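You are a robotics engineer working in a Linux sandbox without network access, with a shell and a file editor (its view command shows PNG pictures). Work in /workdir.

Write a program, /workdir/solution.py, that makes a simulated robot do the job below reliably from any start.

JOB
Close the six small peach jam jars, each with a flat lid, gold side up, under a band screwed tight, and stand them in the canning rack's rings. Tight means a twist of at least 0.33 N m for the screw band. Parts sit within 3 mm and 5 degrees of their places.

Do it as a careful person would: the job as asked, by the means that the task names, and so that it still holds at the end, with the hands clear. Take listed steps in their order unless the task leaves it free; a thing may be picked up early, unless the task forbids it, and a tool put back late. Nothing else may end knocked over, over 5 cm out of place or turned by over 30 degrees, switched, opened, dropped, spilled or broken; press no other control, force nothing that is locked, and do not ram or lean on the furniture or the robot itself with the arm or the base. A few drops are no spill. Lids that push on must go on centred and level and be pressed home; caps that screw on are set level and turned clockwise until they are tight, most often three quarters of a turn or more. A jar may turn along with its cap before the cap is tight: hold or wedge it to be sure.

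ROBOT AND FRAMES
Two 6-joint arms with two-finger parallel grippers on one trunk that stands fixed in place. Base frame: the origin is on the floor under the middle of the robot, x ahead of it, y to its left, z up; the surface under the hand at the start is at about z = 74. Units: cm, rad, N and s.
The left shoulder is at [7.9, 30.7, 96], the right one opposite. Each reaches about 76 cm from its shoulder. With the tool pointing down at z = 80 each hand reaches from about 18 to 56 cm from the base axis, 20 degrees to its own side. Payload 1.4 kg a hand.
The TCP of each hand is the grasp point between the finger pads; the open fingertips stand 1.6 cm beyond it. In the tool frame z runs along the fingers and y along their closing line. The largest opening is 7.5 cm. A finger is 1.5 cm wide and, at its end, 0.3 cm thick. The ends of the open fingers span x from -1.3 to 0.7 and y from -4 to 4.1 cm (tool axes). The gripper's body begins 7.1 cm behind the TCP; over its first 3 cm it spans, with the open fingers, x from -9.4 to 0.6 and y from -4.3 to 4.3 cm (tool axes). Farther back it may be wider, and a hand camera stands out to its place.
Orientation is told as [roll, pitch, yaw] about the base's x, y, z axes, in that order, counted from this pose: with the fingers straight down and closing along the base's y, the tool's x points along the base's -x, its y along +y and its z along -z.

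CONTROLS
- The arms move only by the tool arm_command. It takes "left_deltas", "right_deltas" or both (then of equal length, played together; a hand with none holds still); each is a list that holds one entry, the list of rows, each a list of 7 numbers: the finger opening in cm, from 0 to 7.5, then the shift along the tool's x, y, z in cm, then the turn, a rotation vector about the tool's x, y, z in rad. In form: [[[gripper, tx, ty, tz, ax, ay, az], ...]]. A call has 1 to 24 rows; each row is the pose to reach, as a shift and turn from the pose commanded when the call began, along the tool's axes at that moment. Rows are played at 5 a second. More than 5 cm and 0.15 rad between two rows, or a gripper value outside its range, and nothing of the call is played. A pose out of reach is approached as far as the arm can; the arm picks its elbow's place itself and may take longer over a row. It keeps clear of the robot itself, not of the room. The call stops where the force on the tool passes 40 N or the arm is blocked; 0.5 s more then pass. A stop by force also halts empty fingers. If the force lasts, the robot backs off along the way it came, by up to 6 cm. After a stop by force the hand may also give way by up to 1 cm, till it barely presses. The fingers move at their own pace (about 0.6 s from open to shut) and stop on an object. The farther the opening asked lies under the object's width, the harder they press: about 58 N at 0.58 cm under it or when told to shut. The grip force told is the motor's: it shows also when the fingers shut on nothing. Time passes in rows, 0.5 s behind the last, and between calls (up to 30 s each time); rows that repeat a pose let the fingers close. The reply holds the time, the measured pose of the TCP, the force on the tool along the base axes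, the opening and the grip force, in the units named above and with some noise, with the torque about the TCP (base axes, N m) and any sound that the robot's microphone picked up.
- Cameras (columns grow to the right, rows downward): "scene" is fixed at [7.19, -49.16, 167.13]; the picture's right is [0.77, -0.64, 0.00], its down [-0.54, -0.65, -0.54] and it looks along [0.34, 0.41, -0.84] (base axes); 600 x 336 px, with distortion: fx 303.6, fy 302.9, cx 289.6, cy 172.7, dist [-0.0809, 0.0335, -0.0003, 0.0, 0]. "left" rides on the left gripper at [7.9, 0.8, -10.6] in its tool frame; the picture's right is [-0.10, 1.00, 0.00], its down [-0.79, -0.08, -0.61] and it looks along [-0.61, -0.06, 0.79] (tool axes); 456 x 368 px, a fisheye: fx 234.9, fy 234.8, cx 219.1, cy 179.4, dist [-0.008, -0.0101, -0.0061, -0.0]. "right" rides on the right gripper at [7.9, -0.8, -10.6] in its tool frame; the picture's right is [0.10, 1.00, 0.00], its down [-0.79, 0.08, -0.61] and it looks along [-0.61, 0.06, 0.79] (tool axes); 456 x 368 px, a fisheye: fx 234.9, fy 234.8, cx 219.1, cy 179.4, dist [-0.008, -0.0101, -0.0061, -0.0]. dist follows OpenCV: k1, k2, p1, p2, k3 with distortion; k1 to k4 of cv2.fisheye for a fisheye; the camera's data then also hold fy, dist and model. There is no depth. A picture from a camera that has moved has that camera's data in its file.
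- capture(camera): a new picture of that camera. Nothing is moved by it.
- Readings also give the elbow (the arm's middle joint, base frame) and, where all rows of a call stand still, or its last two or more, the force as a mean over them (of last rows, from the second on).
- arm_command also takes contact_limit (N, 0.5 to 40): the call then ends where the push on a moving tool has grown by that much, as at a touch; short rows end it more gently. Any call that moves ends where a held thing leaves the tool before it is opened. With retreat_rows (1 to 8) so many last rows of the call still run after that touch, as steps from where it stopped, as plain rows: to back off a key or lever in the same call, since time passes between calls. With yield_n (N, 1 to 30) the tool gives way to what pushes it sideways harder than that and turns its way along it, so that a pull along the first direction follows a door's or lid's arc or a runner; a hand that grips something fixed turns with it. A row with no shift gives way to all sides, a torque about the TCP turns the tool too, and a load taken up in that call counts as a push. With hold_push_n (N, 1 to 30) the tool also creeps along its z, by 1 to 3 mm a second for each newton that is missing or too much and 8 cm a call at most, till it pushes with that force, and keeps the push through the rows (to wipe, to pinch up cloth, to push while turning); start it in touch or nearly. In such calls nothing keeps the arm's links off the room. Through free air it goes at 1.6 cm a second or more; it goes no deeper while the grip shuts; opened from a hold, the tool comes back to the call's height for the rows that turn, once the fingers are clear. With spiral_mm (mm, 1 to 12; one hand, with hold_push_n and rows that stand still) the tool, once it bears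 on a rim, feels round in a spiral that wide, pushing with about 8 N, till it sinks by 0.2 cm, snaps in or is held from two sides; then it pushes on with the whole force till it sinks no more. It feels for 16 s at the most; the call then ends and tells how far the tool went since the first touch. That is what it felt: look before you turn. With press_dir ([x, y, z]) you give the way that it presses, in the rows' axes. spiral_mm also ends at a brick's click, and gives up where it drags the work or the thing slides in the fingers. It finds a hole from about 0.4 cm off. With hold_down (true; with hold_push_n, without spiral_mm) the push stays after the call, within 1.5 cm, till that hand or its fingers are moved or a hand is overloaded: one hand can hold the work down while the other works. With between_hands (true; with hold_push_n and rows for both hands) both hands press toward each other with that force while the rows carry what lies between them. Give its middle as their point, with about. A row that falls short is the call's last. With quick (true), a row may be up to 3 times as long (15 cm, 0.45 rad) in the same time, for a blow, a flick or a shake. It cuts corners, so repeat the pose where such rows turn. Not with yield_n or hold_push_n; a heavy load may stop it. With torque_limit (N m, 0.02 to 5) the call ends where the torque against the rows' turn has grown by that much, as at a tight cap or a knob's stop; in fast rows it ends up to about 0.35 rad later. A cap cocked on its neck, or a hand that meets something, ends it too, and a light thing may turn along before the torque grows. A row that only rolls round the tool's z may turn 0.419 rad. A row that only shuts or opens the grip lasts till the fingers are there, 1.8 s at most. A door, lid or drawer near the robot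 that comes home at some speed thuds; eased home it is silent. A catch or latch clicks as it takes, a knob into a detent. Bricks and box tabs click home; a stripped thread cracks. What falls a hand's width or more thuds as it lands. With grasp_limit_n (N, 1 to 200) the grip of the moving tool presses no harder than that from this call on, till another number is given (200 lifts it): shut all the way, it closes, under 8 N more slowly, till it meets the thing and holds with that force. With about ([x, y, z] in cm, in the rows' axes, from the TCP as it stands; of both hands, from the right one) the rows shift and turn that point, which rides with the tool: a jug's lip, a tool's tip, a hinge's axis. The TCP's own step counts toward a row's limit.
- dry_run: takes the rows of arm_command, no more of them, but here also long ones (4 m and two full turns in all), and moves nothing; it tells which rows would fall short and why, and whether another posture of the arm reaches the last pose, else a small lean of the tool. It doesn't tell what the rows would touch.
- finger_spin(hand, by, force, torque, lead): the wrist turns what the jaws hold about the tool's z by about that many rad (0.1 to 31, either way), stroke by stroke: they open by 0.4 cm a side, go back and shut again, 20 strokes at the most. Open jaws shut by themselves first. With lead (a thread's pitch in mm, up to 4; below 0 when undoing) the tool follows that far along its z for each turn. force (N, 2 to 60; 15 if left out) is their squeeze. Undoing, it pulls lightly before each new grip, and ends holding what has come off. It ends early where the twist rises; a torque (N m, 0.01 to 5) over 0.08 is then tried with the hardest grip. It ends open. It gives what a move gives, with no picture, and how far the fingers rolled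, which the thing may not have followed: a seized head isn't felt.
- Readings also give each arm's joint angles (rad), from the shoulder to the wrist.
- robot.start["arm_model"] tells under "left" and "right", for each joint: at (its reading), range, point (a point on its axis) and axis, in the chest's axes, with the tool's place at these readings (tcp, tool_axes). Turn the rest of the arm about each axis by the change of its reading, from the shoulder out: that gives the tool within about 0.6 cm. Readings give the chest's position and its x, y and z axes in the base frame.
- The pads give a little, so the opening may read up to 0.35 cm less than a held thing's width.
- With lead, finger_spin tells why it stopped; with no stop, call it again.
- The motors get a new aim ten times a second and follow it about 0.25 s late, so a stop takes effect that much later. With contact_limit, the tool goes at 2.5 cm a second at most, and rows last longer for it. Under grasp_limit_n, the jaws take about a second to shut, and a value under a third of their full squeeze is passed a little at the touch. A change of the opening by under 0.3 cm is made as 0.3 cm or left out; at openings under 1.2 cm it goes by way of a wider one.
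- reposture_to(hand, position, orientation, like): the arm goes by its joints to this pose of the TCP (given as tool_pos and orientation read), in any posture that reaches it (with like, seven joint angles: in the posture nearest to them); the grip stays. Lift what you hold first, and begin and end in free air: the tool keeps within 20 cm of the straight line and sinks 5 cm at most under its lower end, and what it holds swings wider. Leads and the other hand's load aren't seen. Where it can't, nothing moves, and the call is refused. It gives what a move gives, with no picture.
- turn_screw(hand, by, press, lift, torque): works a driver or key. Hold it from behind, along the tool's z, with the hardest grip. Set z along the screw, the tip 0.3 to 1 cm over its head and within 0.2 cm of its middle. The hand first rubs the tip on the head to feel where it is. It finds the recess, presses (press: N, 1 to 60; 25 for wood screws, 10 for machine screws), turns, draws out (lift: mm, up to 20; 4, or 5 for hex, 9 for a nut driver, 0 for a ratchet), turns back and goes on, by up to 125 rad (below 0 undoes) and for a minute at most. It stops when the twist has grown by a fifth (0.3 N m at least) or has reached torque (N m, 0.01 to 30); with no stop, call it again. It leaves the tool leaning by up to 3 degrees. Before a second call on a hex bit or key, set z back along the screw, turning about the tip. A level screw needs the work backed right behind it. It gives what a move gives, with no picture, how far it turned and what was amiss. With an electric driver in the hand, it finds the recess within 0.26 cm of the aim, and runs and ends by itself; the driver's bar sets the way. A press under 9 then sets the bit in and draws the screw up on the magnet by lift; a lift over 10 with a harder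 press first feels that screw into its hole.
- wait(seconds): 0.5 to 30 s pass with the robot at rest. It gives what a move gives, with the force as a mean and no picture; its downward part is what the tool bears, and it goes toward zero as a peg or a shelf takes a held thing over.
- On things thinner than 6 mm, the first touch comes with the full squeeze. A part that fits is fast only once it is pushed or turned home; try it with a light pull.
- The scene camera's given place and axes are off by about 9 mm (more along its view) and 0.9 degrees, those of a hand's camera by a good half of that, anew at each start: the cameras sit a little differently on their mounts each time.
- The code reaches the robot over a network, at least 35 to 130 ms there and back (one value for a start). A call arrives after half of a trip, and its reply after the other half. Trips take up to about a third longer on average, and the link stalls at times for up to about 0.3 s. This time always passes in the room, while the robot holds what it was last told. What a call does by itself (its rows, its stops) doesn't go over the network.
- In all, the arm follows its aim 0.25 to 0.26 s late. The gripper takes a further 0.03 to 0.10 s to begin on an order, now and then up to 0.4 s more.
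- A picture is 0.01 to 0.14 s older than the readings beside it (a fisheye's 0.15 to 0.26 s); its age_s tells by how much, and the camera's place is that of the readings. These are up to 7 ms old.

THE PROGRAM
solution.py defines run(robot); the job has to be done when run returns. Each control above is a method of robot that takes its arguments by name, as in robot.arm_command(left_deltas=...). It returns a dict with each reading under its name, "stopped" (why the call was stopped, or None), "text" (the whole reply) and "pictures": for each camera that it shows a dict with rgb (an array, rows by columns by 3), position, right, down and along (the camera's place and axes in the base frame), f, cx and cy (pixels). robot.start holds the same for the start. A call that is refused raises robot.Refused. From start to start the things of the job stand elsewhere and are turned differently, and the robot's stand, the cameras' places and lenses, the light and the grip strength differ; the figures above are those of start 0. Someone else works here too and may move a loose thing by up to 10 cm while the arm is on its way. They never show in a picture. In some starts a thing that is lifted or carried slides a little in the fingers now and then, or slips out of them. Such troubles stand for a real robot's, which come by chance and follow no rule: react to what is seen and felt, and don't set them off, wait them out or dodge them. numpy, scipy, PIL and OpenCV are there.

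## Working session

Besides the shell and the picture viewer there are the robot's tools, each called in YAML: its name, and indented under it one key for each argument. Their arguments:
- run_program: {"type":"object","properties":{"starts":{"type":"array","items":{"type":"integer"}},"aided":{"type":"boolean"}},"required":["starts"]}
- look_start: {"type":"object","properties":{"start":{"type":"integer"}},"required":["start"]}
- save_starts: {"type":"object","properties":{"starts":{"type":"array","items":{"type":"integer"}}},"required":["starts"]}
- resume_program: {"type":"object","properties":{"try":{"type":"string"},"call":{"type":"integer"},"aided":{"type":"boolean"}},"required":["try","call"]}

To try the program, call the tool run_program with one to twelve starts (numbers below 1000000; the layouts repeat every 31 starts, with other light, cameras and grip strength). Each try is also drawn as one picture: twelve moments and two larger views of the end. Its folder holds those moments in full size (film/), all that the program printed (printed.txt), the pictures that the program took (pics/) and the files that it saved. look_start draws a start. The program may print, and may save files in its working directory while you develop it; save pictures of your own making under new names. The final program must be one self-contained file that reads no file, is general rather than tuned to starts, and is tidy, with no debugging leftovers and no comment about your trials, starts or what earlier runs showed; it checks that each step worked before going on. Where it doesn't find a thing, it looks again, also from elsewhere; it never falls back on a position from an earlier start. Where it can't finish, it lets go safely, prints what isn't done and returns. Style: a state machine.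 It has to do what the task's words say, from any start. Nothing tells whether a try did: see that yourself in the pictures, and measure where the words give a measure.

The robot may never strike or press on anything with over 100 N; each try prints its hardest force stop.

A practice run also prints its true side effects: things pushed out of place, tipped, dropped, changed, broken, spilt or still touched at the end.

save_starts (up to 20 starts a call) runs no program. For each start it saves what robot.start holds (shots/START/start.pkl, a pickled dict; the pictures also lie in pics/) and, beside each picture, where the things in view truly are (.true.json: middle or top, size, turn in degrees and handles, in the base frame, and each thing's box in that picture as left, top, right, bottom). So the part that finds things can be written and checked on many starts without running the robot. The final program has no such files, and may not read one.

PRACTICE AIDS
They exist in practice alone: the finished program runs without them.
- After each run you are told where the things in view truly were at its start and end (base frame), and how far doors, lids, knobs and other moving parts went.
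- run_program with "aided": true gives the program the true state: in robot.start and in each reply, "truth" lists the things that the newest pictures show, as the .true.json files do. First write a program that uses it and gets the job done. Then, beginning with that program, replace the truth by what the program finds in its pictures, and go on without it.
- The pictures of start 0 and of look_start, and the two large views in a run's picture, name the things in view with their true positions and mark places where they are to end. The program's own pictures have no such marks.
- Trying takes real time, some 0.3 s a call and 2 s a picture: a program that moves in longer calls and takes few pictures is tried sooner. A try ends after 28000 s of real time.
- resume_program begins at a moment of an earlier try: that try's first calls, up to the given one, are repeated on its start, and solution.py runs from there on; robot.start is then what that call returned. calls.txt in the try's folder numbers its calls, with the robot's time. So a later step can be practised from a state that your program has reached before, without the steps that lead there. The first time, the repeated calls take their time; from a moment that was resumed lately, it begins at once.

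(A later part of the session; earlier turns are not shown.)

```bash
cd /workdir && cat src/f_survey.py src/g_skills.py
```

```text
# ---------------------------------------------------------------- moving about and looking round

CLEAR = TABLE + 17.0                        # the hand is above everything from this height on
RACK_GUESSES = ((45, 8), (38, 8), (52, 8), (45, 22), (45, -6))
RACK_VIEWS = ((0.15, -0.7, 36), (0.3, -1.4, 32), (0.7, -0.6, 37), (0.8, 0.1, 35),      # lean, spin, distance
              (0.6, 0.9, 33), (0.3, 1.4, 34), (0.0, 0.6, 31), (0.1, 0.0, 29))
OVERVIEWS = {"left": ((-18, 30, 0.0), (-18, 40, 1.2), (-2, 10, 1.2), (-2, 30, 1.2), (14, 30, 1.2), (6, 40, 1.2),
                      (-2, 30, -1.2), (-2, 50, -1.2), (-18, 50, -1.2)),      # x and y from the rack, and the spin
             "right": ((-10, -40, -1.2), (-18, -40, 0.0), (-10, -30, 0.0), (-18, -10, 0.0), (-2, -30, 1.2), (-10, -40, 1.2))}


def view_of(arm, target, distance, lean=0.0, spin=0.0):
    """A pose in free air, near the one wished for, from which the camera sees the target."""
    heading = arm.chain.heading_to(target)
    for more in sorted(np.arange(-0.48, 0.9, 0.08), key=abs):
        R = tool_axes(heading, lean + more, spin)
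        T = frame(R, target - R @ (SIGHT * distance + arm.mount[:3, 3]))
        T = raised(T, max(0.0, CLEAR - min(T[2, 3], apply(T, arm.mount[:3, 3])[2])))
        if arm.chain.reaches(T, margin=0.12) and arm.chain.bend(T) < 2.5 and arm.chain.distance_to(T[:3, 3]) > 21:
            return T
    return None


def try_to_go(scene, arm, goal):
    for find in [] if goal is None else [scene.route] if arm.hold is None else [scene.low_route, scene.route]:
        rows = find(arm, arm.pose, goal, arm.hold)
        if rows is not None:
            follow(arm, rows)
            return True
    return False


def follow(arm, rows):
    """Follow a way. Before a jar is raised over anything, make sure that it has not slid down on to the table."""
    low = (rows @ arm.hold.in_tool)[:, 2, 3] < TABLE + 3.0 if arm.load else np.ones(len(rows), bool)
    for part in np.split(rows, np.flatnonzero(low[:-1] & ~low[1:] & (np.arange(1, len(rows)) > 4)) + 1):
        arm.play([*part, part[-1]])
        if arm.unburdened:
            raise Setback("the jar has slid down in the fingers")


def go(scene, arm, goal):
    if not try_to_go(scene, arm, goal):
        raise Setback(f"the {arm.name} arm finds no free way")


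def home_of(arm):
    """Out of the other arm's way, high over its own side."""
    heading, place = (0.6, [28.0, 45.0]) if arm.name == "left" else (-0.9, [23.0, -52.0])
    return frame(tool_axes(heading, 0.2), [*place, CLEAR + 6])


def is_home(arm):
    return np.linalg.norm(arm.pose[:3, 3] - home_of(arm)[:3, 3]) < 2.0


def go_home(scene, arm):
    if not is_home(arm):
        go(scene, arm, home_of(arm))


def survey_rack(scene, arm):
    """Calibrate the arm on the rack's holes; returns the rack's pose as this arm knows it."""
    for x, y in RACK_GUESSES:
        if try_to_go(scene, arm, view_of(arm, np.array([x, y, PLATE]), 38, 0.3)):
            holes = arm.note_rack(arm.look())
            if holes is not None:
                break
    else:
        raise Setback("the rack is not to be seen")
    for sweep in range(4):
        for lean, spin, distance in RACK_VIEWS:
            middle = (holes.min(axis=0) + holes.max(axis=0)) / 2
            if try_to_go(scene, arm, view_of(arm, middle, distance + 2 * sweep, lean, spin * (1 - 0.2 * sweep))):
                picture = arm.look()
                more = arm.note_rack(picture)
                holes = holes if more is None else np.vstack([holes, more])
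        rack = arm.calibrate(picture) if len(arm.rack_views) >= 8 else None
        if rack is not None:
            return rack
    raise Setback(f"the {arm.name} arm could not be calibrated")


def calibrate_arms(scene, arms):
    """Calibrate both arms and give them one frame; returns the rack's pose in it."""
    racks = []
    for arm in arms:
        racks.append(survey_rack(scene, arm))
        go_home(scene, arm)
    if racks[0][:3, 0] @ racks[1][:3, 0] < 0:
        racks[1] = turned(racks[1], about("z", np.pi))
    rack = between(*racks, 0.5)
    for arm, own in zip(arms, racks):
        arm.chain.base = rack @ inverse(own) @ arm.chain.base
    return rack


def measure_ledge(scene, arms):
    reaches = []
    for arm, y in zip(arms, (18.0, -8.0)):
        go(scene, arm, view_of(arm, np.array([26.0, y, TABLE]), 36))
        reaches.append(find_ledge(arm.look()))
        go_home(scene, arm)
    return max(reaches)


def overview(scene, arm, sweep):
    """Pictures of the arm's side of the table; each sweep takes them from other sides."""
    pictures = []
    for x, y, spin in OVERVIEWS[arm.name]:
        target = np.array([max(scene.rack[0, 3] + x, 27.0), scene.rack[1, 3] + y, TABLE])
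        view = view_of(arm, target, 36, 0.0, (spin, -spin or 0.9, -0.9 * (spin == 0))[sweep])
        if view is not None and scene.allows(arm, view[None, None], margin=1.0)[0] and try_to_go(scene, arm, view):
            pictures.append(arm.look())
    go_home(scene, arm)
    return pictures


# ---------------------------------------------------------------- handling the things

TWIST = 0.56            # N m as the wrists read it, which leaves a margin for their friction
VICE_LEAN, VICE_TIP = np.pi / 2, 1.3


def locate(scene, arm, thing, axes=(), distance=20.0):
    """Measure a thing's place from close by, from several sides if need be; returns the picture that told."""
    cameras = []
    for view in scene.viewpoints(arm, thing, distance, axes):
        camera = apply(view, arm.mount[:3, 3])
        if any(np.linalg.norm(camera - other) < 7.0 for other in cameras) or not try_to_go(scene, arm, view):
            continue
        picture = arm.look()
        fit = fit_shape(picture, thing.kind.shape, upright(scene.standing(thing.place)), reach=12.0, height=0.15)
        painted = paint_share(picture, thing.kind, fit.place) or 0.0
        if fit.support > 0.6 and fit.seen > 0.6 and painted > 0.4 and gap(fit.place, thing.place) < 1.5:
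            thing.place = fit.place
            return picture
        cameras.append(camera)
        if len(cameras) == 3:
            break
    raise Setback(f"the {thing.kind.name} is not where it was")


def last_look(picture, thing):
    """Make sure from just above that the thing is still in its place; returns that place as it now appears."""
    fit = fit_shape(picture, thing.kind.shape, upright(thing.place), reach=12.0, height=0.2)
    if fit.support > 0.55 and gap(fit.place, thing.place) < 0.9:
        return fit.place
    place = find_jam(picture, thing.place) if thing.kind in JARS else fit.place if fit.support > 0.4 else None
    if place is None or gap(place, thing.place) > 0.8:
        raise Setback(f"the {thing.kind.name} has moved")
    return place


def check_hold(arm, picture):
    """Measure how a held lid or band sits in the fingers, in which it may have slid or tipped."""
    hold, shape = arm.hold, arm.hold.thing.kind.shape
    expected = picture.tool @ hold.in_tool
    fit = fit_shape(picture, shape, expected, reach=10.0, height=0.12)
    if fit.support < 0.6:
        starts = (raised(turned(expected, rot(tip * picture.tool[:3, 1])), slide)
                  for slide, tip in product((0.0, -0.3, -0.6), (0.0, -0.1, 0.1, -0.2, 0.2)))
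        slid = max((fit_shape(picture, shape, start, 12.0, 0.2, 0.05) for start in starts), key=lambda fit: fit.support)
        fit = slid if slid.support > fit.support + 0.12 else fit
    if fit.support < 0.4:
        raise Setback(f"the {hold.thing.kind.name} does not sit well in the fingers")
    hold.in_tool = inverse(picture.tool) @ fit.pose


def check_width(arm, kind):
    if abs(arm.width - (2 * kind.radius - 0.2)) > 0.4:
        raise Setback(f"the {arm.name} hand does not hold the {kind.name}")


def reach_round(arm, goal, lead, kind):
    """Lower the open hand in front of a thing and draw it back round it; tells whether the way was free."""
    brink = raised(shifted(goal, lead), kind.height - kind.tip + 0.4)
    arm.move(brink, 0.6)
    arm.settle(brink, [0.4, 0.08, 0.3])
    free = arm.descend(raised(brink, -1.0) if lead.any() else goal, 1.4)
    if free:
        arm.settle(goal, [0.2, 0.15, 0.12], tries=5)
    return not arm.touches or arm.pose[2, 3] < goal[2, 3] + 0.25


def grasp(scene, arm, hold, swing):
    """Come down on a thing and grip it where it stands."""
    thing, kind = hold.thing, hold.thing.kind
    locate(scene, arm, thing, axes=[hold.pose(arm, thing.place, swing)[:3, :3]])
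    lead = scene.lead(arm, hold, swing)
    hover = shifted(hold.pose(arm, thing.place, swing), lead + kind.hover * Z)
    go(scene, arm, hover)
    for _ in range(3):
        arm.settle(hover, [0.3, 0.15, 0.3])
        thing.place = last_look(arm.look(), thing)
        if reach_round(arm, hold.pose(arm, thing.place, swing), lead, kind):
            break
        arm.relax()
        arm.rise(hover[2, 3] - arm.pose[2, 3])
    else:
        raise Setback(f"the {arm.name} hand has met something")
    arm.grip(0.0, kind.squeeze)
    check_width(arm, kind)
    hold.in_tool[:3, 3] = apply(inverse(arm.pose), thing.place) * [1, 0, 1]
    hold.origin = thing.place, swing
    arm.hold = hold


def lift(scene, arm):
    hold = arm.hold
    arm.move(scene.lifted(arm, hold, *hold.origin), load=hold.thing.kind.weight)
    check_width(arm, hold.thing.kind)
    if not arm.unburdened:
        return
    if hold.thing.kind is not BANDED_JAR:
        raise Setback("the jar has slid down in the fingers")
    jar, (place, swing) = hold.thing, hold.origin
    jar.kind, hold.thing = LIDDED_JAR, Thing(SCREW_BAND, place + THREAD_START * Z)
    hold.in_tool, hold.origin = hold.in_tool @ upright(THREAD_START * Z), (hold.thing.place, swing)
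    scene.things.append(hold.thing)
    arm.rise(1.0, load=0.0)
    raise Setback("the band has not taken the jar's thread")


def take(scene, arm, hold, swing):
    grasp(scene, arm, hold, swing)
    lift(scene, arm)
    if hold.thing.kind not in JARS:
        check_hold(arm, arm.look())


def let_go(arm, height):
    arm.grip(OPEN)
    arm.hold = None
    arm.rise(height, load=0.0)


def lower(arm, place, swing, within):
    """Stand the held thing this near its place, let that bear the weight only then, and withdraw."""
    hold, kind = arm.hold, arm.hold.thing.kind
    goal = hold.pose(arm, place, swing)
    for attempt in range(4):
        if attempt:
            arm.move(raised(goal, 0.9), load=kind.weight)
        if arm.descend(raised(goal, 0.6), 1.0):
            arm.settle(raised(goal, 0.6), [within, 0.7 * within, 0.25])
            arm.descend(goal, 0.35)
        if arm.pose[2, 3] - goal[2, 3] > hold.slid + 1.2:
            hold.slid = arm.pose[2, 3] - goal[2, 3]
            arm.rise(1.5)
            raise Setback(f"something is in the way of the {kind.name}, or it has slid in the fingers")
        arm.play([raised(arm.pose, -0.1)] * 6, load=0.0)
        if gap(arm.held_pose[:3, 3], place) < within:
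            break
    hold.thing.place, hold.thing.off = np.r_[arm.held_pose[:2, 3], place[2]], None
    let_go(arm, kind.hover)


def set_down(scene, arm, place, swing):
    hold = arm.hold
    go(scene, arm, scene.lifted(arm, hold, place, swing))
    check_width(arm, hold.thing.kind)
    if scene.ring_at(place) is None:
        return lower(arm, place, swing, 0.5)
    picture = arm.look()
    if is_astray(scene.rack, rack_holes(picture)):
        raise Setback("the rack has moved")
    shift = rack_shift(picture, scene.rack, place)
    place = place if shift is None else place + shift
    arm.settle(raised(hold.pose(arm, place, swing), scene.lift(place) - 0.6), [0.12, 0.12, 0.3])
    lower(arm, place, swing, 0.1)


def nudge(scene, arm, hold, swing, shift):
    """Move a thing a little way where it stands."""
    grasp(scene, arm, hold, swing)
    place = hold.thing.place + shift
    arm.move(raised(hold.pose(arm, place, swing), 1.0), speed=0.5, load=hold.thing.kind.weight)
    lower(arm, place, swing, 0.1)


def measure_in_ring(scene, arm, jar):
    """How far a jar stands off its ring's middle, measured against the holes round it."""
    picture = locate(scene, arm, jar, distance=25.0)
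    ring = scene.ring_at(jar.place)
    if ring is None:
        raise Setback("the jar does not stand in a ring")
    place = fit_shape(picture, jar.kind.shape, upright(scene.standing(jar.place)), height=0.01).place
    shift = rack_shift(picture, scene.rack, ring)
    return (place - ring - (0.0 if shift is None else shift)) * [1, 1, 0]


def hover_over(scene, arm, jar, height, swing):
    """Bring the held lid or band exactly over a jar, with its foot this high over the jar's."""
    hold = arm.hold
    check_hold(arm, locate(scene, arm, jar, axes=[hold.pose(arm, jar.place, swing)[:3, :3]]))
    go(scene, arm, hold.pose(arm, jar.place + (height + 1.0) * Z, swing))
    arm.settle(hold.pose(arm, jar.place + height * Z, swing), [0.08, 0.05, 0.15], tries=6)


def press_down(arm):
    """Press with the held thing where it is; returns the height that its foot comes to."""
    arm.play([arm.pose] * 3, push=np.array([0.5, 1.0, 1.0]) * PRESS)
    return arm.held_pose[2, 3]


def lay_lid(scene, arm, jar, swing):
    """Lay the held lid on the jar, without the fingertips bearing on its rim."""
    hold = arm.hold
    hover_over(scene, arm, jar, LID_SEAT + 1.0, swing)
    seen = find_jam(arm.look(), jar.place)
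    if seen is not None and gap(seen, jar.place) > 0.7:
        raise Setback("the jar has moved")
    goal = hold.pose(arm, jar.place + (LID_SEAT + 0.3) * Z, swing)
    arm.descend(goal, 0.4)
    arm.settle(goal, [0.1, 0.1, 0.12], tries=3)
    hold.thing.place = jar.place + LID_SEAT * Z
    jar.kind = LIDDED_JAR
    let_go(arm, 3.0)


def centre_lid(scene, arm, lid, jar):
    """A lid settles in the middle of the rim; one that has stayed on its edge is moved there.

    The fingers take it across the way it is off, where it stands out over the jar's neck on both sides."""
    for _ in range(4):
        locate(scene, arm, lid)
        shift, hold = (jar.place - lid.place) * [1, 1, 0], Hold(lid, 0.0)
        along = np.arctan2(shift[1], shift[0]) - arm.chain.heading_to(lid.place)
        swings = scene.swings(arm, hold, lid.place)
        if np.linalg.norm(shift) < 0.25 or not swings:
            break
        nudge(scene, arm, hold, min(swings, key=lambda swing: abs(np.sin(swing - along)) + 0.05 * abs(swing)), shift)
    jar.place[:2] = lid.place[:2]


def seat_band(scene, arm, jar, swing):
    """Set the held band level over the lid, down on the jar's thread."""
    hold = arm.hold
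    for _ in range(3):
        hover_over(scene, arm, jar, LIDDED_JAR.height + 0.4, swing)
        arm.descend(hold.pose(arm, jar.place + THREAD_START * Z, swing), 0.4)
        if abs(press_down(arm) - jar.place[2] - THREAD_START) < 0.35:
            return
        arm.relax()
        arm.rise(2.5)
    raise Setback("the band does not go over the lid")


def along_thread(arm, start, swings):
    """The poses that turn the held band through these swings, about its own axis and down its thread."""
    return raised(arm.hold.pose(arm, start, swings), (swings - swings[0]) * THREAD_PITCH / (2 * np.pi))


def turn_band(arm, stroke):
    """Turn the held band on to the thread of the standing jar, which is pressed on the table meanwhile."""
    swings = np.linspace(stroke[0], stroke[-1], int((stroke[0] - stroke[-1]) / 0.12) + 2)
    poses = along_thread(arm, arm.held_pose[:3, 3], swings)
    arm.play([*poses[1:], poses[-1]], push=PRESS, twist=0.05)
    arm.relax()


def vice_poses(arm, jar, place, swing):
    """The poses by which a level hand comes to a jar in the air: its entry, its halt and its grip."""
    grip = Hold(jar, VICE_LEAN, VICE_TIP).pose(arm, place, swing)
    back = -grip[..., :3, 2]
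    entry = shifted(Hold(jar, VICE_LEAN - 0.25, VICE_TIP).pose(arm, place, swing), 15.0 * back + 2.0 * Z)
    return np.stack([entry, shifted(grip, 5.5 * back), grip], axis=-3)


def plan_meeting(scene, turner, holder, jar):
    """Where one hand can hold the jar by its band in the air and the other by its body."""
    places = np.array(list(product(np.arange(22.0, 49.0, 2.0), np.arange(-46.0, -6.0, 2.0), TABLE + np.array([12, 14, 16.5]))))
    swings = np.array([0.0, 0.15, -0.15, 0.3, -0.3])
    costs = (gap(places, jar.place) / 4 + np.abs(holder.chain.distance_to(places) - 62) + 2 * places[:, 2]
             + np.abs(turner.chain.distance_to(places) - 28) + 3 * np.maximum(scene.front - places[:, 0], 0))
    for place in places[np.argsort(costs)]:
        good = scene.allows(holder, vice_poses(holder, jar, place, swings), jar, margin=1.0)
        stroke = scene.stroke(turner, turner.hold, place, jar) if good.any() else []
        if len(stroke) >= 16:
            return place, swings[good][0], stroke
    raise Setback("the hands find no place to meet")


def grip_jar_body(holder, jar, place, swing):
    """Close the level hand, from its halt, round the jar that the other hand holds out."""
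    holder.settle(vice_poses(holder, jar, place, swing)[1], [0.25, 0.12, 0.3])
    place = find_jam(holder.look(), place)
    if place is None:
        raise Setback("the jar does not hang from its band")
    _, halt, grip = vice_poses(holder, jar, place, swing)
    holder.settle(halt, [0.25, 0.08, 0.3])
    for share in (0.35, 0.7, 1.0):
        holder.move(between(halt, grip, share), 0.8)
        if holder.touches:
            raise Setback(f"the {holder.name} hand has met something")
    holder.settle(grip, [0.2, 0.15, 0.2])
    holder.grip(0.0)
    check_width(holder, OPEN_JAR)


def twist_band(turner, holder, stroke):
    """Turn the band on the held jar till it is tight or the stroke ends; tells whether it is tight."""
    poses = along_thread(turner, turner.held_pose[:3, 3], np.arange(stroke[0], stroke[-1] - 0.05, -0.03))
    if not turner.play(poses[2:-6:2], torque_limit=0.25):
        return False
    tight = False
    for pose in poses[np.argmin(np.linalg.norm(poses[:, :3, :3] - turner.pose[:3, :3], axis=(1, 2))) + 1:]:
        turner.play([pose] * 3, push=0.0)
        tight = (turner.reading("wrist_torque")[2] - holder.reading("wrist_torque")[2]) / 2 > TWIST
        if tight:
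            break
    turner.relax()
    return tight


def tighten(scene, turner, holder):
    """Screw the band tight in the air: one hand turns it while the other holds the jar."""
    jar = turner.hold.thing
    place, swing, stroke = plan_meeting(scene, turner, holder, jar)
    entry, halt, _ = vice_poses(holder, jar, place, swing)
    start = turner.hold.pose(turner, place, stroke[0])
    for _ in range(4):
        go(scene, turner, start)
        turner.settle(start, 0.15)
        if is_home(holder):
            with scene.keeping_out(place, 11.0, TABLE + 60):
                go(scene, holder, entry)
        holder.move(halt, speed=2.0)
        try:
            grip_jar_body(holder, jar, place, swing)
            if twist_band(turner, holder, stroke):
                jar.kind = CLOSED_JAR
        finally:
            holder.grip(OPEN)
            holder.move(halt)
            holder.move(entry, speed=2.0)
        if jar.kind is CLOSED_JAR:
            break
    with scene.keeping_out(place, 11.0, TABLE + 60):
        go_home(scene, holder)
    if jar.kind is not CLOSED_JAR:
        raise Setback("the band does not get tight")


def put_back(scene, arm, skip=0):
    """Set the held thing down where it was taken, or else on a free spot near there."""
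    hold, (origin, _) = arm.hold, arm.hold.origin
    if hold.thing.kind not in JARS:
        hold.in_tool = Hold(hold.thing, hold.lean).in_tool      # the table levels it if it has tipped
    places, spare = scene.spots(hold.thing)
    own = [] if hold.thing.kind is SCREW_BAND and origin[2] > BOARD else [origin]
    for place in [*own, *best_apart(places, gap(places, origin) - 2 * np.minimum(spare, 4.0), 40)][skip:]:
        for swing in scene.swings(arm, hold, place)[:3]:
            if scene.route(arm, arm.pose, scene.lifted(arm, hold, place, swing), hold) is not None:
                return set_down(scene, arm, place, swing)
    raise Setback(f"there is no place for the {hold.thing.kind.name}")
```

```bash
cd /workdir && cat src/h_choose.py src/i_job.py
```

```text
# ---------------------------------------------------------------- choosing the next move

class Planner:
    """Finds moves for the two arms. The right hand turns the bands, pointing straight down."""

    def __init__(self, scene, left, right):
        self.scene, self.left, self.right = scene, left, right

    def nearer_first(self, place):
        return sorted((self.left, self.right), key=lambda arm: arm.chain.distance_to(place))

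    def by_ease(self, kind):
        return sorted(self.scene.of(kind), key=lambda thing: (thing.troubles, self.right.chain.distance_to(thing.place)))

    def work_stroke(self, jar, margin=0.0):
        """The swings through which a band can be turned on the jar where it stands; none if they are too few."""
        if self.scene.ring_at(jar.place) is not None or self.right.chain.distance_to(jar.place) > 44:
            return []
        hold = Hold(Thing(SCREW_BAND, jar.place), 0.0)
        stroke = self.scene.stroke(self.right, hold, jar.place + THREAD_END * Z, jar, 3.5, push=PRESS, margin=margin)
        return stroke if len(stroke) >= (6 if jar.kind is BANDED_JAR else 14) else []

    def band_onto(self, jar, bands=None):
        """A move of a band on to the jar with the grip that can go on to turn it, or None."""
        stroke = self.work_stroke(jar)
        for band in bands or self.by_ease(SCREW_BAND):
            hold = Hold(band, 0.0)
            for pick in self.scene.swings(self.right, hold, band.place, 0.55)[band.troubles:band.troubles + 3]:
                move = Move(self.right, hold, pick, jar.place + THREAD_START * Z, stroke[0])
                if self.scene.has_route(move):
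                    return move
        return None

    def band_anyhow(self, jar):
        return self.band_onto(jar) or self.first_move(self.by_ease(SCREW_BAND), jar.place + THREAD_START * Z)

    def lid_onto(self, jar):
        return self.first_move(self.by_ease(FLAT_LID), jar.place + LID_SEAT * Z)

    def first_move(self, things, place):
        for thing in things:
            for move in self.scene.moves(self.nearer_first(place), thing, [place]):
                return move
        return None

    def is_at_hand(self, thing):
        """Whether the right hand can take the thing in some way."""
        return any(self.scene.swings(self.right, Hold(thing, lean), thing.place) for lean in LEANS)

    def relay(self, thing, cost, usable, wise, count=20):
        """A move of the thing to the cheapest free spot at which it is usable and wise to have it, or None."""
        scene = self.scene

        def holds_at(place, test):
            with scene.supposing(thing, place):
                return test()

        places, spare = scene.spots(thing)
        costs = cost(places, self.left.chain.distance_to(places), self.right.chain.distance_to(places)) - np.minimum(spare, 7.0)
        spots = best_apart(places, np.where(gap(places, thing.place) > 2.5, costs, np.inf), count)
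        moves = scene.moves(self.nearer_first(thing.place), thing, (place for place in spots if holds_at(place, usable)))
        return next((move for move in moves if holds_at(move.place, wise)), None)

    def bring_jar(self, jar, foresight):
        """A move of the jar to where it can be closed; with foresight, only to where nothing then blocks the rest."""
        def cost(places, left, right):
            ease = 0.15 * np.abs(right - 30) + 0.3 * np.maximum(left - 52, 0)
            return np.where((right > 17) & (right < 43), ease, np.inf)

        def wise():
            lid = jar.kind is not OPEN_JAR or self.lid_onto(jar)
            band = jar.kind is BANDED_JAR or self.band_anyhow(jar)
            with self.scene.supposing(jar, jar.place, CLOSED_JAR):
                return lid and band and self.to_ring(jar)

        if not foresight:
            return self.relay(jar, cost, lambda: self.work_stroke(jar), lambda: True)
        return self.relay(jar, cost, lambda: self.work_stroke(jar, margin=0.6), wise)

    def bring_out(self, things, usable):
        """A move of an awkwardly placed thing into the open, to where it is usable, or None."""
        def cost(places, left, right):
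            cramped = np.maximum(self.scene.ledge + 12 - places[:, 0], 0)
            return np.where(np.minimum(left, right) < 55, 0.2 * np.maximum(left, right) + cramped, np.inf)

        moves = (self.relay(thing, cost, lambda: True, lambda: usable(thing), count=60) for thing in things)
        return next(filter(None, moves), None)

    def to_ring(self, jar):
        """A move of the jar into its ring or else a free one: the far ones first, since the hand comes in low."""
        scene = self.scene
        own = scene.ring_at(jar.place)
        free = [ring for ring in scene.rings if all(gap(ring, other.place) > 6.0 for other in scene.things if other is not jar)]
        for ring in [own] if own is not None else sorted(free, key=lambda ring: -ring[0] - 0.4 * gap(ring, jar.place)):
            for move in scene.moves(self.nearer_first(ring), jar, [ring]):
                return move
        return None


# ---------------------------------------------------------------- the job

PATIENCE = 25           # setbacks before the job is given up


class Job:
    """The state machine: each state is a method that does one step and returns the next state."""

    def __init__(self, robot):
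        link = Link(robot)
        self.arms = self.left, self.right = [Arm(link, name) for name in ("left", "right")]
        self.scene = Scene()
        self.planner = Planner(self.scene, *self.arms)
        self.calibrated = False
        self.jar = self.move = None     # what the present step is about
        self.involved = []
        self.surveyed = False           # nothing has been touched since the last survey
        self.setbacks = 0
        self.recoveries = 0             # tries at the present recovery

    def run(self):
        state = self.calibrate
        while state is not None:
            try:
                state = state()
            except Setback as setback:
                print(f"{state.__name__}: {setback}")
                self.setbacks += 1
                for thing in self.involved:
                    thing.troubles += 1
                self.involved = []
                state = self.recover if self.calibrated else self.calibrate
                if self.setbacks >= PATIENCE + 3:
                    state = self.give_up

    def calibrate(self):
        scene = self.scene
        with scene.keeping_out(*TABLE_SPACE):
            for arm in self.arms:
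                go_home(scene, arm)
            scene.rack = calibrate_arms(scene, self.arms)
            scene.ledge = measure_ledge(scene, self.arms)
        self.calibrated = True
        return self.survey

    def survey(self):
        """Look over the table; if something is missing, look again from other sides."""
        scene, known, pictures, sightings = self.scene, self.scene.things, [], []
        for arm in self.arms:
            go_home(scene, arm)
        for sweep in range(3):
            with scene.keeping_out(*TABLE_SPACE):
                fresh = [picture for arm in self.arms for picture in overview(scene, arm, sweep)]
            pictures += fresh
            sightings += [sighting for picture in fresh for sighting in sight_things(picture)]
            self.check_rack(pictures)
            if scene.update(known, find_things(pictures, sightings)):
                break
        self.surveyed = True
        return self.decide

    def check_rack(self, pictures):
        views = [holes for holes in map(rack_holes, pictures) if len(holes)]
        if views and np.mean([is_astray(self.scene.rack, holes) for holes in views]) > 0.6:
            rack = find_rack(views)
            if rack is not None:
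                self.scene.rack = rack

    def decide(self):
        """Choose the next step: the jar that is furthest on comes first."""
        jars = [jar for jar in self.scene.of(*JARS) if not (jar.kind is CLOSED_JAR and jar.centred)]
        jars.sort(key=lambda jar: (jar.troubles // 4, -JARS.index(jar.kind), self.right.chain.distance_to(jar.place)))
        if not jars:
            return self.finish if self.surveyed else self.survey
        for foresight, self.jar in product((True, False), jars):
            for state, self.move in self.steps_for(self.jar, foresight):
                if self.move:
                    self.surveyed = False
                    return state
        return self.give_up if self.surveyed else self.survey

    def steps_for(self, jar, foresight):
        """The states that would bring a jar on, the best first, each with its move if one is found."""
        planner = self.planner
        if jar.kind is CLOSED_JAR and self.scene.ring_at(jar.place) is not None:
            yield self.check_in_ring if jar.off is None else self.centre_in_ring, planner.to_ring(jar)
        elif jar.kind is CLOSED_JAR:
            yield self.stand_in_rack, planner.to_ring(jar)
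            yield self.shift, planner.bring_out([jar], planner.to_ring)
        elif not planner.work_stroke(jar):
            yield self.shift, planner.bring_jar(jar, foresight)
            if not foresight:
                yield self.shift, planner.bring_out([jar], lambda _: planner.bring_jar(jar, False))
        elif jar.kind is OPEN_JAR:
            yield self.put_lid, planner.lid_onto(jar)
            yield self.shift, planner.bring_jar(jar, True)
        elif jar.kind is LIDDED_JAR:
            yield self.put_band, planner.band_onto(jar)
            bands = planner.by_ease(SCREW_BAND)
            yield self.shift, planner.bring_out(bands, lambda band: planner.band_onto(jar, [band]))
            if not any(map(planner.is_at_hand, bands)):
                yield self.shift, planner.bring_out(bands, planner.is_at_hand)
            yield self.put_band, planner.band_anyhow(jar)
            yield self.shift, planner.bring_out(bands, lambda _: planner.band_anyhow(jar))
        else:
            yield self.regrip_band, Move(self.right, Hold(jar, 0.0), planner.work_stroke(jar)[0], jar.place, 0.0)

    def begin(self, arm, *things):
        self.involved = list(things)
        for other in self.arms:
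            if other is not arm:
                go_home(self.scene, other)

    def shift(self):
        """Move a thing to a better place on the table."""
        move = self.move
        self.begin(move.arm, move.hold.thing)
        take(self.scene, move.arm, move.hold, move.pick)
        set_down(self.scene, move.arm, move.place, move.drop)
        return self.decide

    def put_lid(self):
        move = self.move
        self.begin(move.arm, move.hold.thing, self.jar)
        take(self.scene, move.arm, move.hold, move.pick)
        lay_lid(self.scene, move.arm, self.jar, move.drop)
        centre_lid(self.scene, move.arm, move.hold.thing, self.jar)
        self.scene.things.remove(move.hold.thing)
        return self.decide

    def put_band(self):
        move, jar = self.move, self.jar
        arm, hold = move.arm, move.hold
        self.begin(arm, hold.thing, jar)
        take(self.scene, arm, hold, move.pick)
        seat_band(self.scene, arm, jar, move.drop)
        self.scene.things.remove(hold.thing)
        jar.kind = BANDED_JAR
        if arm is self.right and hold.lean == 0.0 and move.drop in self.planner.work_stroke(jar)[:4]:
            hold.thing, hold.origin = jar, (jar.place, move.drop)
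            hold.in_tool = hold.in_tool @ upright(-THREAD_START * Z)
            return self.start_thread
        arm.relax()
        let_go(arm, 3.0)
        return self.decide

    def regrip_band(self):
        move = self.move
        self.begin(move.arm, self.jar)
        grasp(self.scene, move.arm, move.hold, move.pick)
        press_down(move.arm)
        return self.start_thread

    def start_thread(self):
        """Turn the band as far as one stroke goes, and lift the jar by it."""
        arm, hold = self.right, self.right.hold
        stroke = self.planner.work_stroke(self.jar) or [hold.origin[1]]
        turn_band(arm, [hold.origin[1], stroke[-1]])
        hold.in_tool = hold.in_tool @ upright((self.jar.place[2] - arm.held_pose[2, 3]) * Z)
        hold.origin = arm.held_pose[:3, 3], stroke[-1]
        lift(self.scene, arm)
        return self.screw_tight

    def screw_tight(self):
        tighten(self.scene, self.right, self.left)
        put_back(self.scene, self.right)
        return self.decide

    def stand_in_rack(self):
        move = self.move
        self.begin(move.arm, self.jar)
        take(self.scene, move.arm, move.hold, move.pick)
        set_down(self.scene, move.arm, move.place, move.drop)
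        return self.check_in_ring

    def centre_in_ring(self):
        move = self.move
        self.begin(move.arm, self.jar)
        nudge(self.scene, move.arm, move.hold, move.pick, -self.jar.off)
        return self.check_in_ring

    def check_in_ring(self):
        self.begin(self.move.arm, self.jar)
        self.jar.off = measure_in_ring(self.scene, self.move.arm, self.jar)
        return self.decide

    def recover(self):
        self.recoveries += 1
        self.clear_hands()
        self.recoveries = 0
        return self.survey if self.setbacks < PATIENCE else self.give_up

    def clear_hands(self):
        """Put back what is held and take the hands away."""
        scene = self.scene
        for arm in self.arms:
            arm.relax()
            holds = arm.hold is not None and arm.width > 5.5 and not arm.unburdened
            if holds and arm.held_pose[2, 3] > arm.hold.origin[0][2] + 0.8:
                if scene.room(apply(arm.pose, arm.hold.points), arm.hold.thing).min() < 1.0:
                    arm.rise(2.0)
                put_back(scene, arm, skip=self.recoveries - 1)
            elif not is_home(arm):
                let_go(arm, 0.0)
                while scene.room(apply(arm.pose, HAND)).min() < 1.5 and arm.pose[2, 3] < CLEAR - 3:
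                    arm.rise(2.0)
            go_home(scene, arm)

    def finish(self):
        if len(self.scene.of(*JARS)) < COUNT:
            return self.give_up
        print("All six jars are closed tight and stand in the rack.")
        return None

    def give_up(self):
        for self.recoveries in (1, 2, 3):
            with suppress(Setback):
                self.clear_hands()
                break
        jars = self.scene.of(*JARS)
        print(f"Not done: {COUNT - sum(jar.kind is CLOSED_JAR for jar in jars)} of the jars are not closed tight, "
              f"{COUNT - sum(jar.centred for jar in jars)} do not stand in the rack.")
        return None


def run(robot):
    Job(robot).run()
```

```bash
cd /workdir && cat src/d_things.py | sed -n 1,180p; cat dev/e_job.py
```

```text
# ---------------------------------------------------------------- finding the things

BOARD, POST = TABLE + 1.0, TABLE + 1.8      # the tops of the lids' board and of its posts
LEDGE, LEDGE_LEVELS = 16.5, (80.0, 86.5)    # the plate that bears the arms may reach over the table
CENTRED = 0.17                              # a jar this near its ring's middle is left alone
CELL = 0.4
AREA = np.stack(np.meshgrid(np.arange(10, 90, CELL), np.arange(-68, 86, CELL), [0.0], indexing="ij"), -1)[:, :, 0]


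def jam_paint(picture):
    return ramp(picture.colour, 0.25, 0.45) * ramp(picture.redness, 0.36, 0.44)


def gold_paint(picture):
    return ramp(picture.colour, 0.24, 0.38) * ramp(picture.redness, 0.44, 0.38)


def brass_paint(picture):
    return ramp(picture.colour, 0.07, 0.2) * ramp(picture.redness, 0.5, 0.42)


@dataclass(eq=False)
class Kind:
    """How a sort of thing looks and how it is held."""
    name: str
    shape: Shape
    paint: object       # marks the pixels that have its colour
    painted: tuple      # the radii between which its top has that colour
    feet: tuple         # the levels on which it may stand
    radius: float
    height: float
    tip: float          # the fingertips' height over its foot when it is gripped
    hover: float        # the hand waits this far above that for a last look
    squeeze: float
    weight: float


OPEN_JAR = Kind("open jar", JAR, jam_paint, (0, 2.6), (TABLE,), 3.35, JAR_HEIGHT, 5.9, 5.2, 200, 4.2)
LIDDED_JAR = Kind("jar with a lid", LID_ON_JAR, gold_paint, (0, 3.1), (TABLE,), 3.35, 10.0, 5.9, 5.4, 200, 4.2)
BANDED_JAR = Kind("jar with a loose band", LOOSE_ON_JAR, gold_paint, (0, 3.3), (), 3.62, 10.9, 8.9, 2.6, 200, 4.3)
CLOSED_JAR = Kind("closed jar", BAND_ON_JAR, gold_paint, (0, 3.3), (TABLE, RACK_FLOOR), 3.62, 10.2, 7.4, 3.4, 200, 4.3)
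FLAT_LID = Kind("lid", LID, gold_paint, (0, 3.1), (POST, TABLE), 3.35, 0.4, -0.1, 1.6, 12, 0.0)
SCREW_BAND = Kind("band", BAND, brass_paint, (2.9, 3.6), (TABLE,), 3.62, BAND_HEIGHT, 0.35, 1.8, 40, 0.0)
JARS = (OPEN_JAR, LIDDED_JAR, BANDED_JAR, CLOSED_JAR)
KINDS = (*JARS, FLAT_LID, SCREW_BAND)


@dataclass(eq=False)
class Thing:
    kind: Kind
    place: np.ndarray       # the middle of its foot
    off: np.ndarray = None  # how far it was seen to stand from the middle of its ring
    troubles: int = 0

    @property
    def top(self):
        return self.place + [0, 0, self.kind.height]

    @property
    def centred(self):
        return self.off is not None and np.hypot(*self.off[:2]) < CENTRED


def suggestions(picture, kind, foot):
    """The places where the picture's colours suggest a thing of this kind."""
    level = foot + kind.shape.outline[-1][0, 2]
    points = AREA + [0, 0, level]
    pixels = picture.project(points)
    near = np.linalg.norm(points - picture.pose[:3, 3], axis=-1) < 2.5 * (picture.pose[2, 3] - level)
    paint = (picture.sample(kind.paint(picture), pixels) - 0.5) * (picture.sees(pixels) & near)
    radius = np.hypot(*np.mgrid[-13:14, -13:14]) * CELL
    low, high = kind.painted
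    own = (radius >= low) & (radius <= high)
    others = [zone / zone.sum() for zone in (abs(radius - high - 1.15) < 0.45, radius < low - 1.3) if zone.any()]
    score = cv2.filter2D(paint.astype(np.float32), -1, (own / own.sum() - np.mean(others, axis=0)).astype(np.float32))
    return AREA[(score > 0.35) & (score >= cv2.dilate(score, np.ones((9, 9), np.uint8)))] + [0, 0, foot]


def paint_share(picture, kind, place):
    """How much of the thing's top has its colour, or None if it is not in view."""
    pixels = picture.project(place + circle(kind.painted[1] - 0.4, kind.shape.outline[-1][0, 2], 24))
    seen = picture.sees(pixels)
    return picture.sample(kind.paint(picture), pixels)[seen].mean() if seen.mean() > 0.6 else None


def find_jam(picture, place):
    """A jar's place, mended sideways by the jam that shows through its glass; None if it is not about there."""
    side = np.cross([0, 0, 1], picture.pose[:3, 3] - place)
    side /= np.linalg.norm(side)
    steps, shifts = np.arange(-6.0, 6.01, 0.05), np.arange(-1.5, 1.51, 0.05)
    jam = ramp(picture.colour, 0.12, 0.32) * ramp(picture.redness, 0.34, 0.42) * ramp(picture.redness, 0.8, 0.65)
    across = place + steps[:, None, None] * side + np.outer(np.arange(3.0, 6.1, 0.5), [0, 0, 1])
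    profile = picture.sample(jam, picture.project(across)).mean(axis=1)
    beyond = np.abs(steps - shifts[:, None]) - 3.1
    flanks = -beyond * np.exp(-(beyond / 0.8) ** 2)
    match = flanks @ profile / np.maximum(flanks, 0).sum(axis=1)
    return place + side * shifts[np.argmax(match)] if match.max() > 0.4 else None


def sight_things(picture):
    """What a picture may show: each a kind, a level, a place and a merit."""
    for kind in KINDS:
        for foot in kind.feet:
            for place in suggestions(picture, kind, foot):
                fit = fit_shape(picture, kind.shape, upright(place), reach=5.0, height=0.02)
                if fit.support > 0.55 and fit.seen > 0.6:
                    nearness = 30 / np.linalg.norm(fit.place - picture.pose[:3, 3])
                    yield kind, foot, fit.place, (fit.support - 0.53) * fit.seen * nearness ** 2


def find_things(pictures, sightings):
    """The things on which the pictures agree, the surest first."""
    claims = []
    for kind, foot, place, _ in sightings:
        places, merits = zip(*[(p, m) for k, f, p, m in sightings if k is kind and f == foot and gap(p, place) < 1.2])
        claims.append((sum(merits), Thing(kind, np.r_[np.average(places, axis=0, weights=merits)[:2], foot])))
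    things = []
    for merit, thing in sorted(claims, key=lambda claim: -claim[0]):
        if merit < 0.1 or any(gap(thing.place, other.place) < 5.5 for other in things):
            continue
        if thing.kind in JARS:
            shares = [paint_share(p, thing.kind, thing.place) for p in pictures if gap(p.pose[:3, 3], thing.place) < 42]
            shares = [share for share in shares if share is not None]
            if not shares or np.mean(np.array(shares) > 0.5) < 0.6:
                continue
        things.append(thing)
    return things


def rack_holes(picture):
    found = find_holes(picture)
    return np.empty((0, 3)) if found is None else picture.on_plane(found[0], PLATE)


def hole_errors(rack, places):
    """How far each place lies from the nearest hole of a rack at this pose."""
    cells = apply(inverse(rack), places)[:, :2] / HOLE_PITCH + (HOLE_COUNT - 1) / 2
    return (cells - np.clip(np.round(cells), 0, HOLE_COUNT - 1)) * HOLE_PITCH @ rack[:3, :2].T


def is_astray(rack, holes):
    return len(holes) > 0 and np.mean(np.linalg.norm(hole_errors(rack, holes), axis=1) > 0.7) > 0.15


def rack_shift(picture, rack, near):
    """How far the holes round a place appear from where they belong, or None if too few of them show."""
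    places = dark_spots(picture)[1]
    errors = hole_errors(rack, places[np.linalg.norm(places - near, axis=1) < 13.0])
    errors = errors[np.linalg.norm(errors, axis=1) < 0.7]
    if len(errors) < 5:
        return None
    agreeing = errors[np.linalg.norm(errors - np.median(errors, axis=0), axis=1) < 0.2]
    return agreeing.mean(axis=0) if len(agreeing) >= max(5, 0.6 * len(errors)) else None


def find_rack(views):
    """The rack's pose from the holes seen in several views, or None."""
    holes = max(views, key=len)
    distances, nearest = cKDTree(holes).query(holes, 3)
    steps = (holes[nearest[:, 1:]] - holes[:, None])[distances[:, 1:] < 1.2 * HOLE_PITCH]
    R = rot([0, 0, np.angle(np.exp(4j * np.arctan2(steps[:, 1], steps[:, 0])).mean()) / 4])
    phase = np.angle(np.exp(2j * np.pi * (holes @ R)[:, :2] / HOLE_PITCH).mean(axis=0))
    grid = frame(R, R @ [*phase * HOLE_PITCH / (2 * np.pi), PLATE])
    rack = rack_in_grid(apply(inverse(grid), np.vstack(views)))
    return None if rack is None else grid @ rack


def find_ledge(picture):
    """How far forward the dark plate under the arms reaches, from a picture taken above its edge."""
    xs, ys = np.arange(12.0, 21.0, 0.1), picture.pose[1, 3] + np.arange(-16.0, 16.0)
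    reaches = []
    for z in LEDGE_LEVELS:
        pixels = picture.project(np.stack(np.meshgrid(xs, ys, [z]), -1)[:, :, 0])
        seen = picture.sees(pixels)
        bright = np.log(picture.sample(picture.bright, pixels) + 0.05)
        step = ((bright[:, 4:] - bright[:, :-4]) * (seen[:, 4:] & seen[:, :-4])).sum(axis=0)
        reaches.append(xs[2 + np.argmax(step)])
    return float(np.clip(min(reaches), LEDGE - 2, LEDGE + 2))


import pickle,os,io,re,sys,json,traceback
np.set_printoptions(linewidth=200,suppress=True,precision=2)
CFG=json.load(open('/workdir/dev/cfg.json'))
KEY=re.search(r'start(\d+)',os.getcwd()).group(1)
LOG=[];PICS=[];CHK={}
_print=print; TRACE=open('trace.txt','w')
def print(*a,**k):
    s=' '.join(map(str,a)); _print(s,file=TRACE,flush=True)
    if re.match(r'[a-z_]+:|Not done|All six|calls|Traceback|misfit',s): _print(D.n,s[:150],flush=True)
class Enough(Exception): pass
class D: n=0; M=None; job=None
_call=Link.call
def _c(s,control,**kw):
    if D.n>=CFG.get('max_calls',2500): raise Enough
    D.n+=1; r=_call(s,control,**kw)
    if control!='capture': LOG.append((D.n,control,{k:v for k,v in kw.items()},{k:v for k,v in r.items() if k not in('pictures','truth')}))
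    if r.get('stopped'): print(f'  [{D.n}] stopped:',r['stopped'])
    if r.get('sound'): print(f'  [{D.n}] sound:',r['sound'])
    return r
Link.call=_c
_look=Arm.look
def _l(a):
    p=_look(a); f=sys._getframe(1); PICS.append((D.n,a.name,f.f_code.co_name,p.pose,p.tool,a.width,a.link.reply.get('truth'))); return p
Arm.look=_l
def TR(place,key=''):
    L=[t for t in D.job.left.link.reply.get('truth') or [] if key in t['name'] and 'rack' not in t['name']]
    if not L or D.M is None: return ''
    t=min(L,key=lambda t:gap(apply(D.M,t['centre']),place)); c=apply(D.M,[*t['centre'][:2],t['foot_top_z'][0]])
    return f"true-est {c-place} t{t['tilt']}" if gap(c,place)<12 else ''
_fit=fit_shape
def fit_shape(picture,shape,start,reach=6.0,height=0.1,tilt=1e-4):
    f=_fit(picture,shape,start,reach,height,tilt); who=sys._getframe(1).f_code.co_name
    if who not in('sight_things','<genexpr>'):
        name=[k for k,v in globals().items() if v is shape][0]
        print(f'   {D.n} {who[:8]} {name} d{f.place-start[:3,3]} s{f.support:.2f}/{f.seen:.2f}'+(f' tilt {f.tilt:.3f}' if tilt>1e-3 else ''),TR(f.place,{'LID':'lid','BAND':'band'}.get(name,'jam jar')))
    return f
_jam=find_jam
def find_jam(p,place):
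    r=_jam(p,place); print(f'   {D.n} jam',None if r is None else f"{r-place} {TR(r,'jam jar')}"); return r
_rs=rack_shift
def rack_shift(p,rack,near):
    r=_rs(p,rack,near); print(f'   {D.n} rack_shift',r); return r
_mr=measure_in_ring
def measure_in_ring(scene,arm,jar):
    r=_mr(scene,arm,jar); print(f'   {D.n} OFF',r,TR(scene.ring_at(jar.place),'jam jar')); return r
def FF(a): r=a.link.reply; return f"F{np.array(r[a.name+'_contact_force'])} M{np.array(r[a.name+'_wrist_torque'])} w{a.width}"
def traced(name,note):
    g=globals(); fn=g[name]
    def w(*a,**k):
        r=fn(*a,**k); arm=[x for x in a if isinstance(x,Arm)][0]; print(f'   {D.n} {name}',note(arm,r),FF(arm)); return r
    g[name]=w
_let=let_go
def let_go(arm,height):
    if arm.hold is not None:
        if CFG.get('extra'): arm.look()
        p=arm.held_pose[:3,3]; ring=D.job.scene.ring_at(p); print(f'   {D.n} release {p}','' if ring is None else f'ring{p-ring}',FF(arm))
    _let(arm,height)
_lift=lift
def lift(scene,arm):
    _lift(scene,arm)
    if CFG.get('extra') and arm.hold.thing.kind in JARS: arm.look()
_desc=Arm.descend
def descend(arm,goal,step):
    r=_desc(arm,goal,step)
    if not r: print(f'   {D.n} TOUCH',sys._getframe(1).f_code.co_name,(inverse(goal)@arm.pose)[:3,3],FF(arm))
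    return r
Arm.descend=descend
for n in ('grasp','lift','lay_lid','press_down','turn_band','twist_band','hover_over'): traced(n,lambda a,r:f"{'' if r is None else r} {a.held_pose[:3,3] if a.hold else ''}")
traced('grip_jar_body',lambda a,r:'')
class P(pickle.Pickler):
    def persistent_id(s,o): return ('k',KINDS.index(o)) if isinstance(o,Kind) else ('a',("left","right").index(o.name)) if isinstance(o,Arm) else ('c',o.__name__) if isinstance(o,type) and o.__name__ in('Scene','Thing','Hold','Move') else None
    def reducer_override(s,o): return (object.__new__,(type(o),),o.__dict__) if isinstance(o,(Scene,Thing,Hold,Move)) else NotImplemented
class U(pickle.Unpickler):
    def persistent_load(s,p): return KINDS[p[1]] if p[0]=='k' else D.job.arms[p[1]] if p[0]=='a' else globals()[p[1]]
def run(robot):
    path=f'/workdir/cache/{KEY}.pkl'; c=pickle.load(open(path,'rb')) if os.path.exists(path) and (CFG.get('cache') or CFG.get('resume')) else None
    now=dict(robot.start); now.pop('pictures',None)
    class R:
        Refused=robot.Refused; start=c['start'] if c else robot.start
        def __getattr__(s,k): return getattr(robot,k)
    J=D.job=Job(R()); J.left.link.reply.update(now); start=R.start
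    def frames(rack):
        if 'truth' in start:
            t=[t for t in start['truth'] if 'rack' in t['name']][0]; yaw=np.radians(t['yaw']); a=rotvec(rack[:3,:3])[2]; yw=a+((yaw-a+np.pi/2)%np.pi-np.pi/2)
            D.M=rack@inverse(frame(rot([0,0,yw]),[*t['centre'][:2],PLATE]))
    cal=globals()['calibrate_arms']
    def calibrated(scene,arms):
        if c:
            for a in arms: a.chain.offsets,a.chain.base,a.mount,a.hidden=c[a.name]
            rack=c['rack']
        else:
            rack=cal(scene,arms); print('misfit',[(len(a.rack_views),round(a.misfit,2)) for a in arms])
            if not os.path.exists(path): pickle.dump(dict(start=dict(start),rack=rack,**{a.name:(a.chain.offsets,a.chain.base,a.mount,a.hidden) for a in arms}),open(path,'wb'))
        frames(rack); return rack
    globals()['calibrate_arms']=calibrated
    def wrap(name):
        fn=getattr(J,name)
        def w():
            if name!='decide':
                b=io.BytesIO(); P(b).dump((J.scene,J.jar,J.move,J.involved,J.surveyed,J.setbacks,[(a.hold,a.opening,a.load,a.aim,a.chain.offsets,a.chain.base,a.mount) for a in J.arms])); CHK[D.n]=(name,b.getvalue())
                m=J.move; print(f'{D.n} {name.upper()}',f'{m.arm.name} {m.hold.thing.kind.name} {m.hold.thing.place} lean {np.arccos(-m.hold.in_tool[2,2]):.2f} {m.pick} > {m.place} {m.drop}' if isinstance(m,Move) and name in('shift','put_lid','put_band','stand_in_rack') else '',flush=True)
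            if name=='recover' and J.setbacks>CFG.get('max_setbacks',99): raise Enough
            if name in CFG.get('stop',{}):
                CFG['stop'][name]-=1
                if CFG['stop'][name]<0: return None
            t=time.process_time(); r=fn()
            if name=='survey': print('  ',{k.name:len(J.scene.of(k)) for k in KINDS if J.scene.of(k)},'ledge %.1f'%J.scene.ledge)
            if name=='decide' and time.process_time()-t>8: print('   decide took %.0f'%(time.process_time()-t))
            return r
        w.__name__=name; setattr(J,name,w)
    for n in 'calibrate survey decide shift put_lid put_band start_thread regrip_band screw_tight stand_in_rack centre_in_ring check_in_ring recover finish give_up'.split(): wrap(n)
    if CFG.get('resume'):
        tr,D.n=CFG['resume']; name,b=pickle.load(open(f'/workdir/runs/{tr}/log.pkl','rb'))['chk'][D.n]
        J.scene,J.jar,J.move,J.involved,J.surveyed,J.setbacks,A=U(io.BytesIO(b)).load(); J.planner=Planner(J.scene,*J.arms); J.calibrated=True; frames(c['rack'])
        for a,x in zip(J.arms,A): a.hold,a.opening,a.load,a.aim,a.chain.offsets,a.chain.base,a.mount=x; a.hidden=c[a.name][3]
        J.calibrate=getattr(J,CFG.get('state') or name)
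    try: J.run()
    except Enough: pass
    except Exception: _print(traceback.format_exc()[-900:])
    print('calls',D.n,'setbacks',J.setbacks,'cpu %.0f'%time.process_time())
    pickle.dump(dict(log=LOG,pics=PICS,chk=CHK,hidden={a.name:a.hidden for a in J.arms},M=D.M),open('log.pkl','wb'))
```

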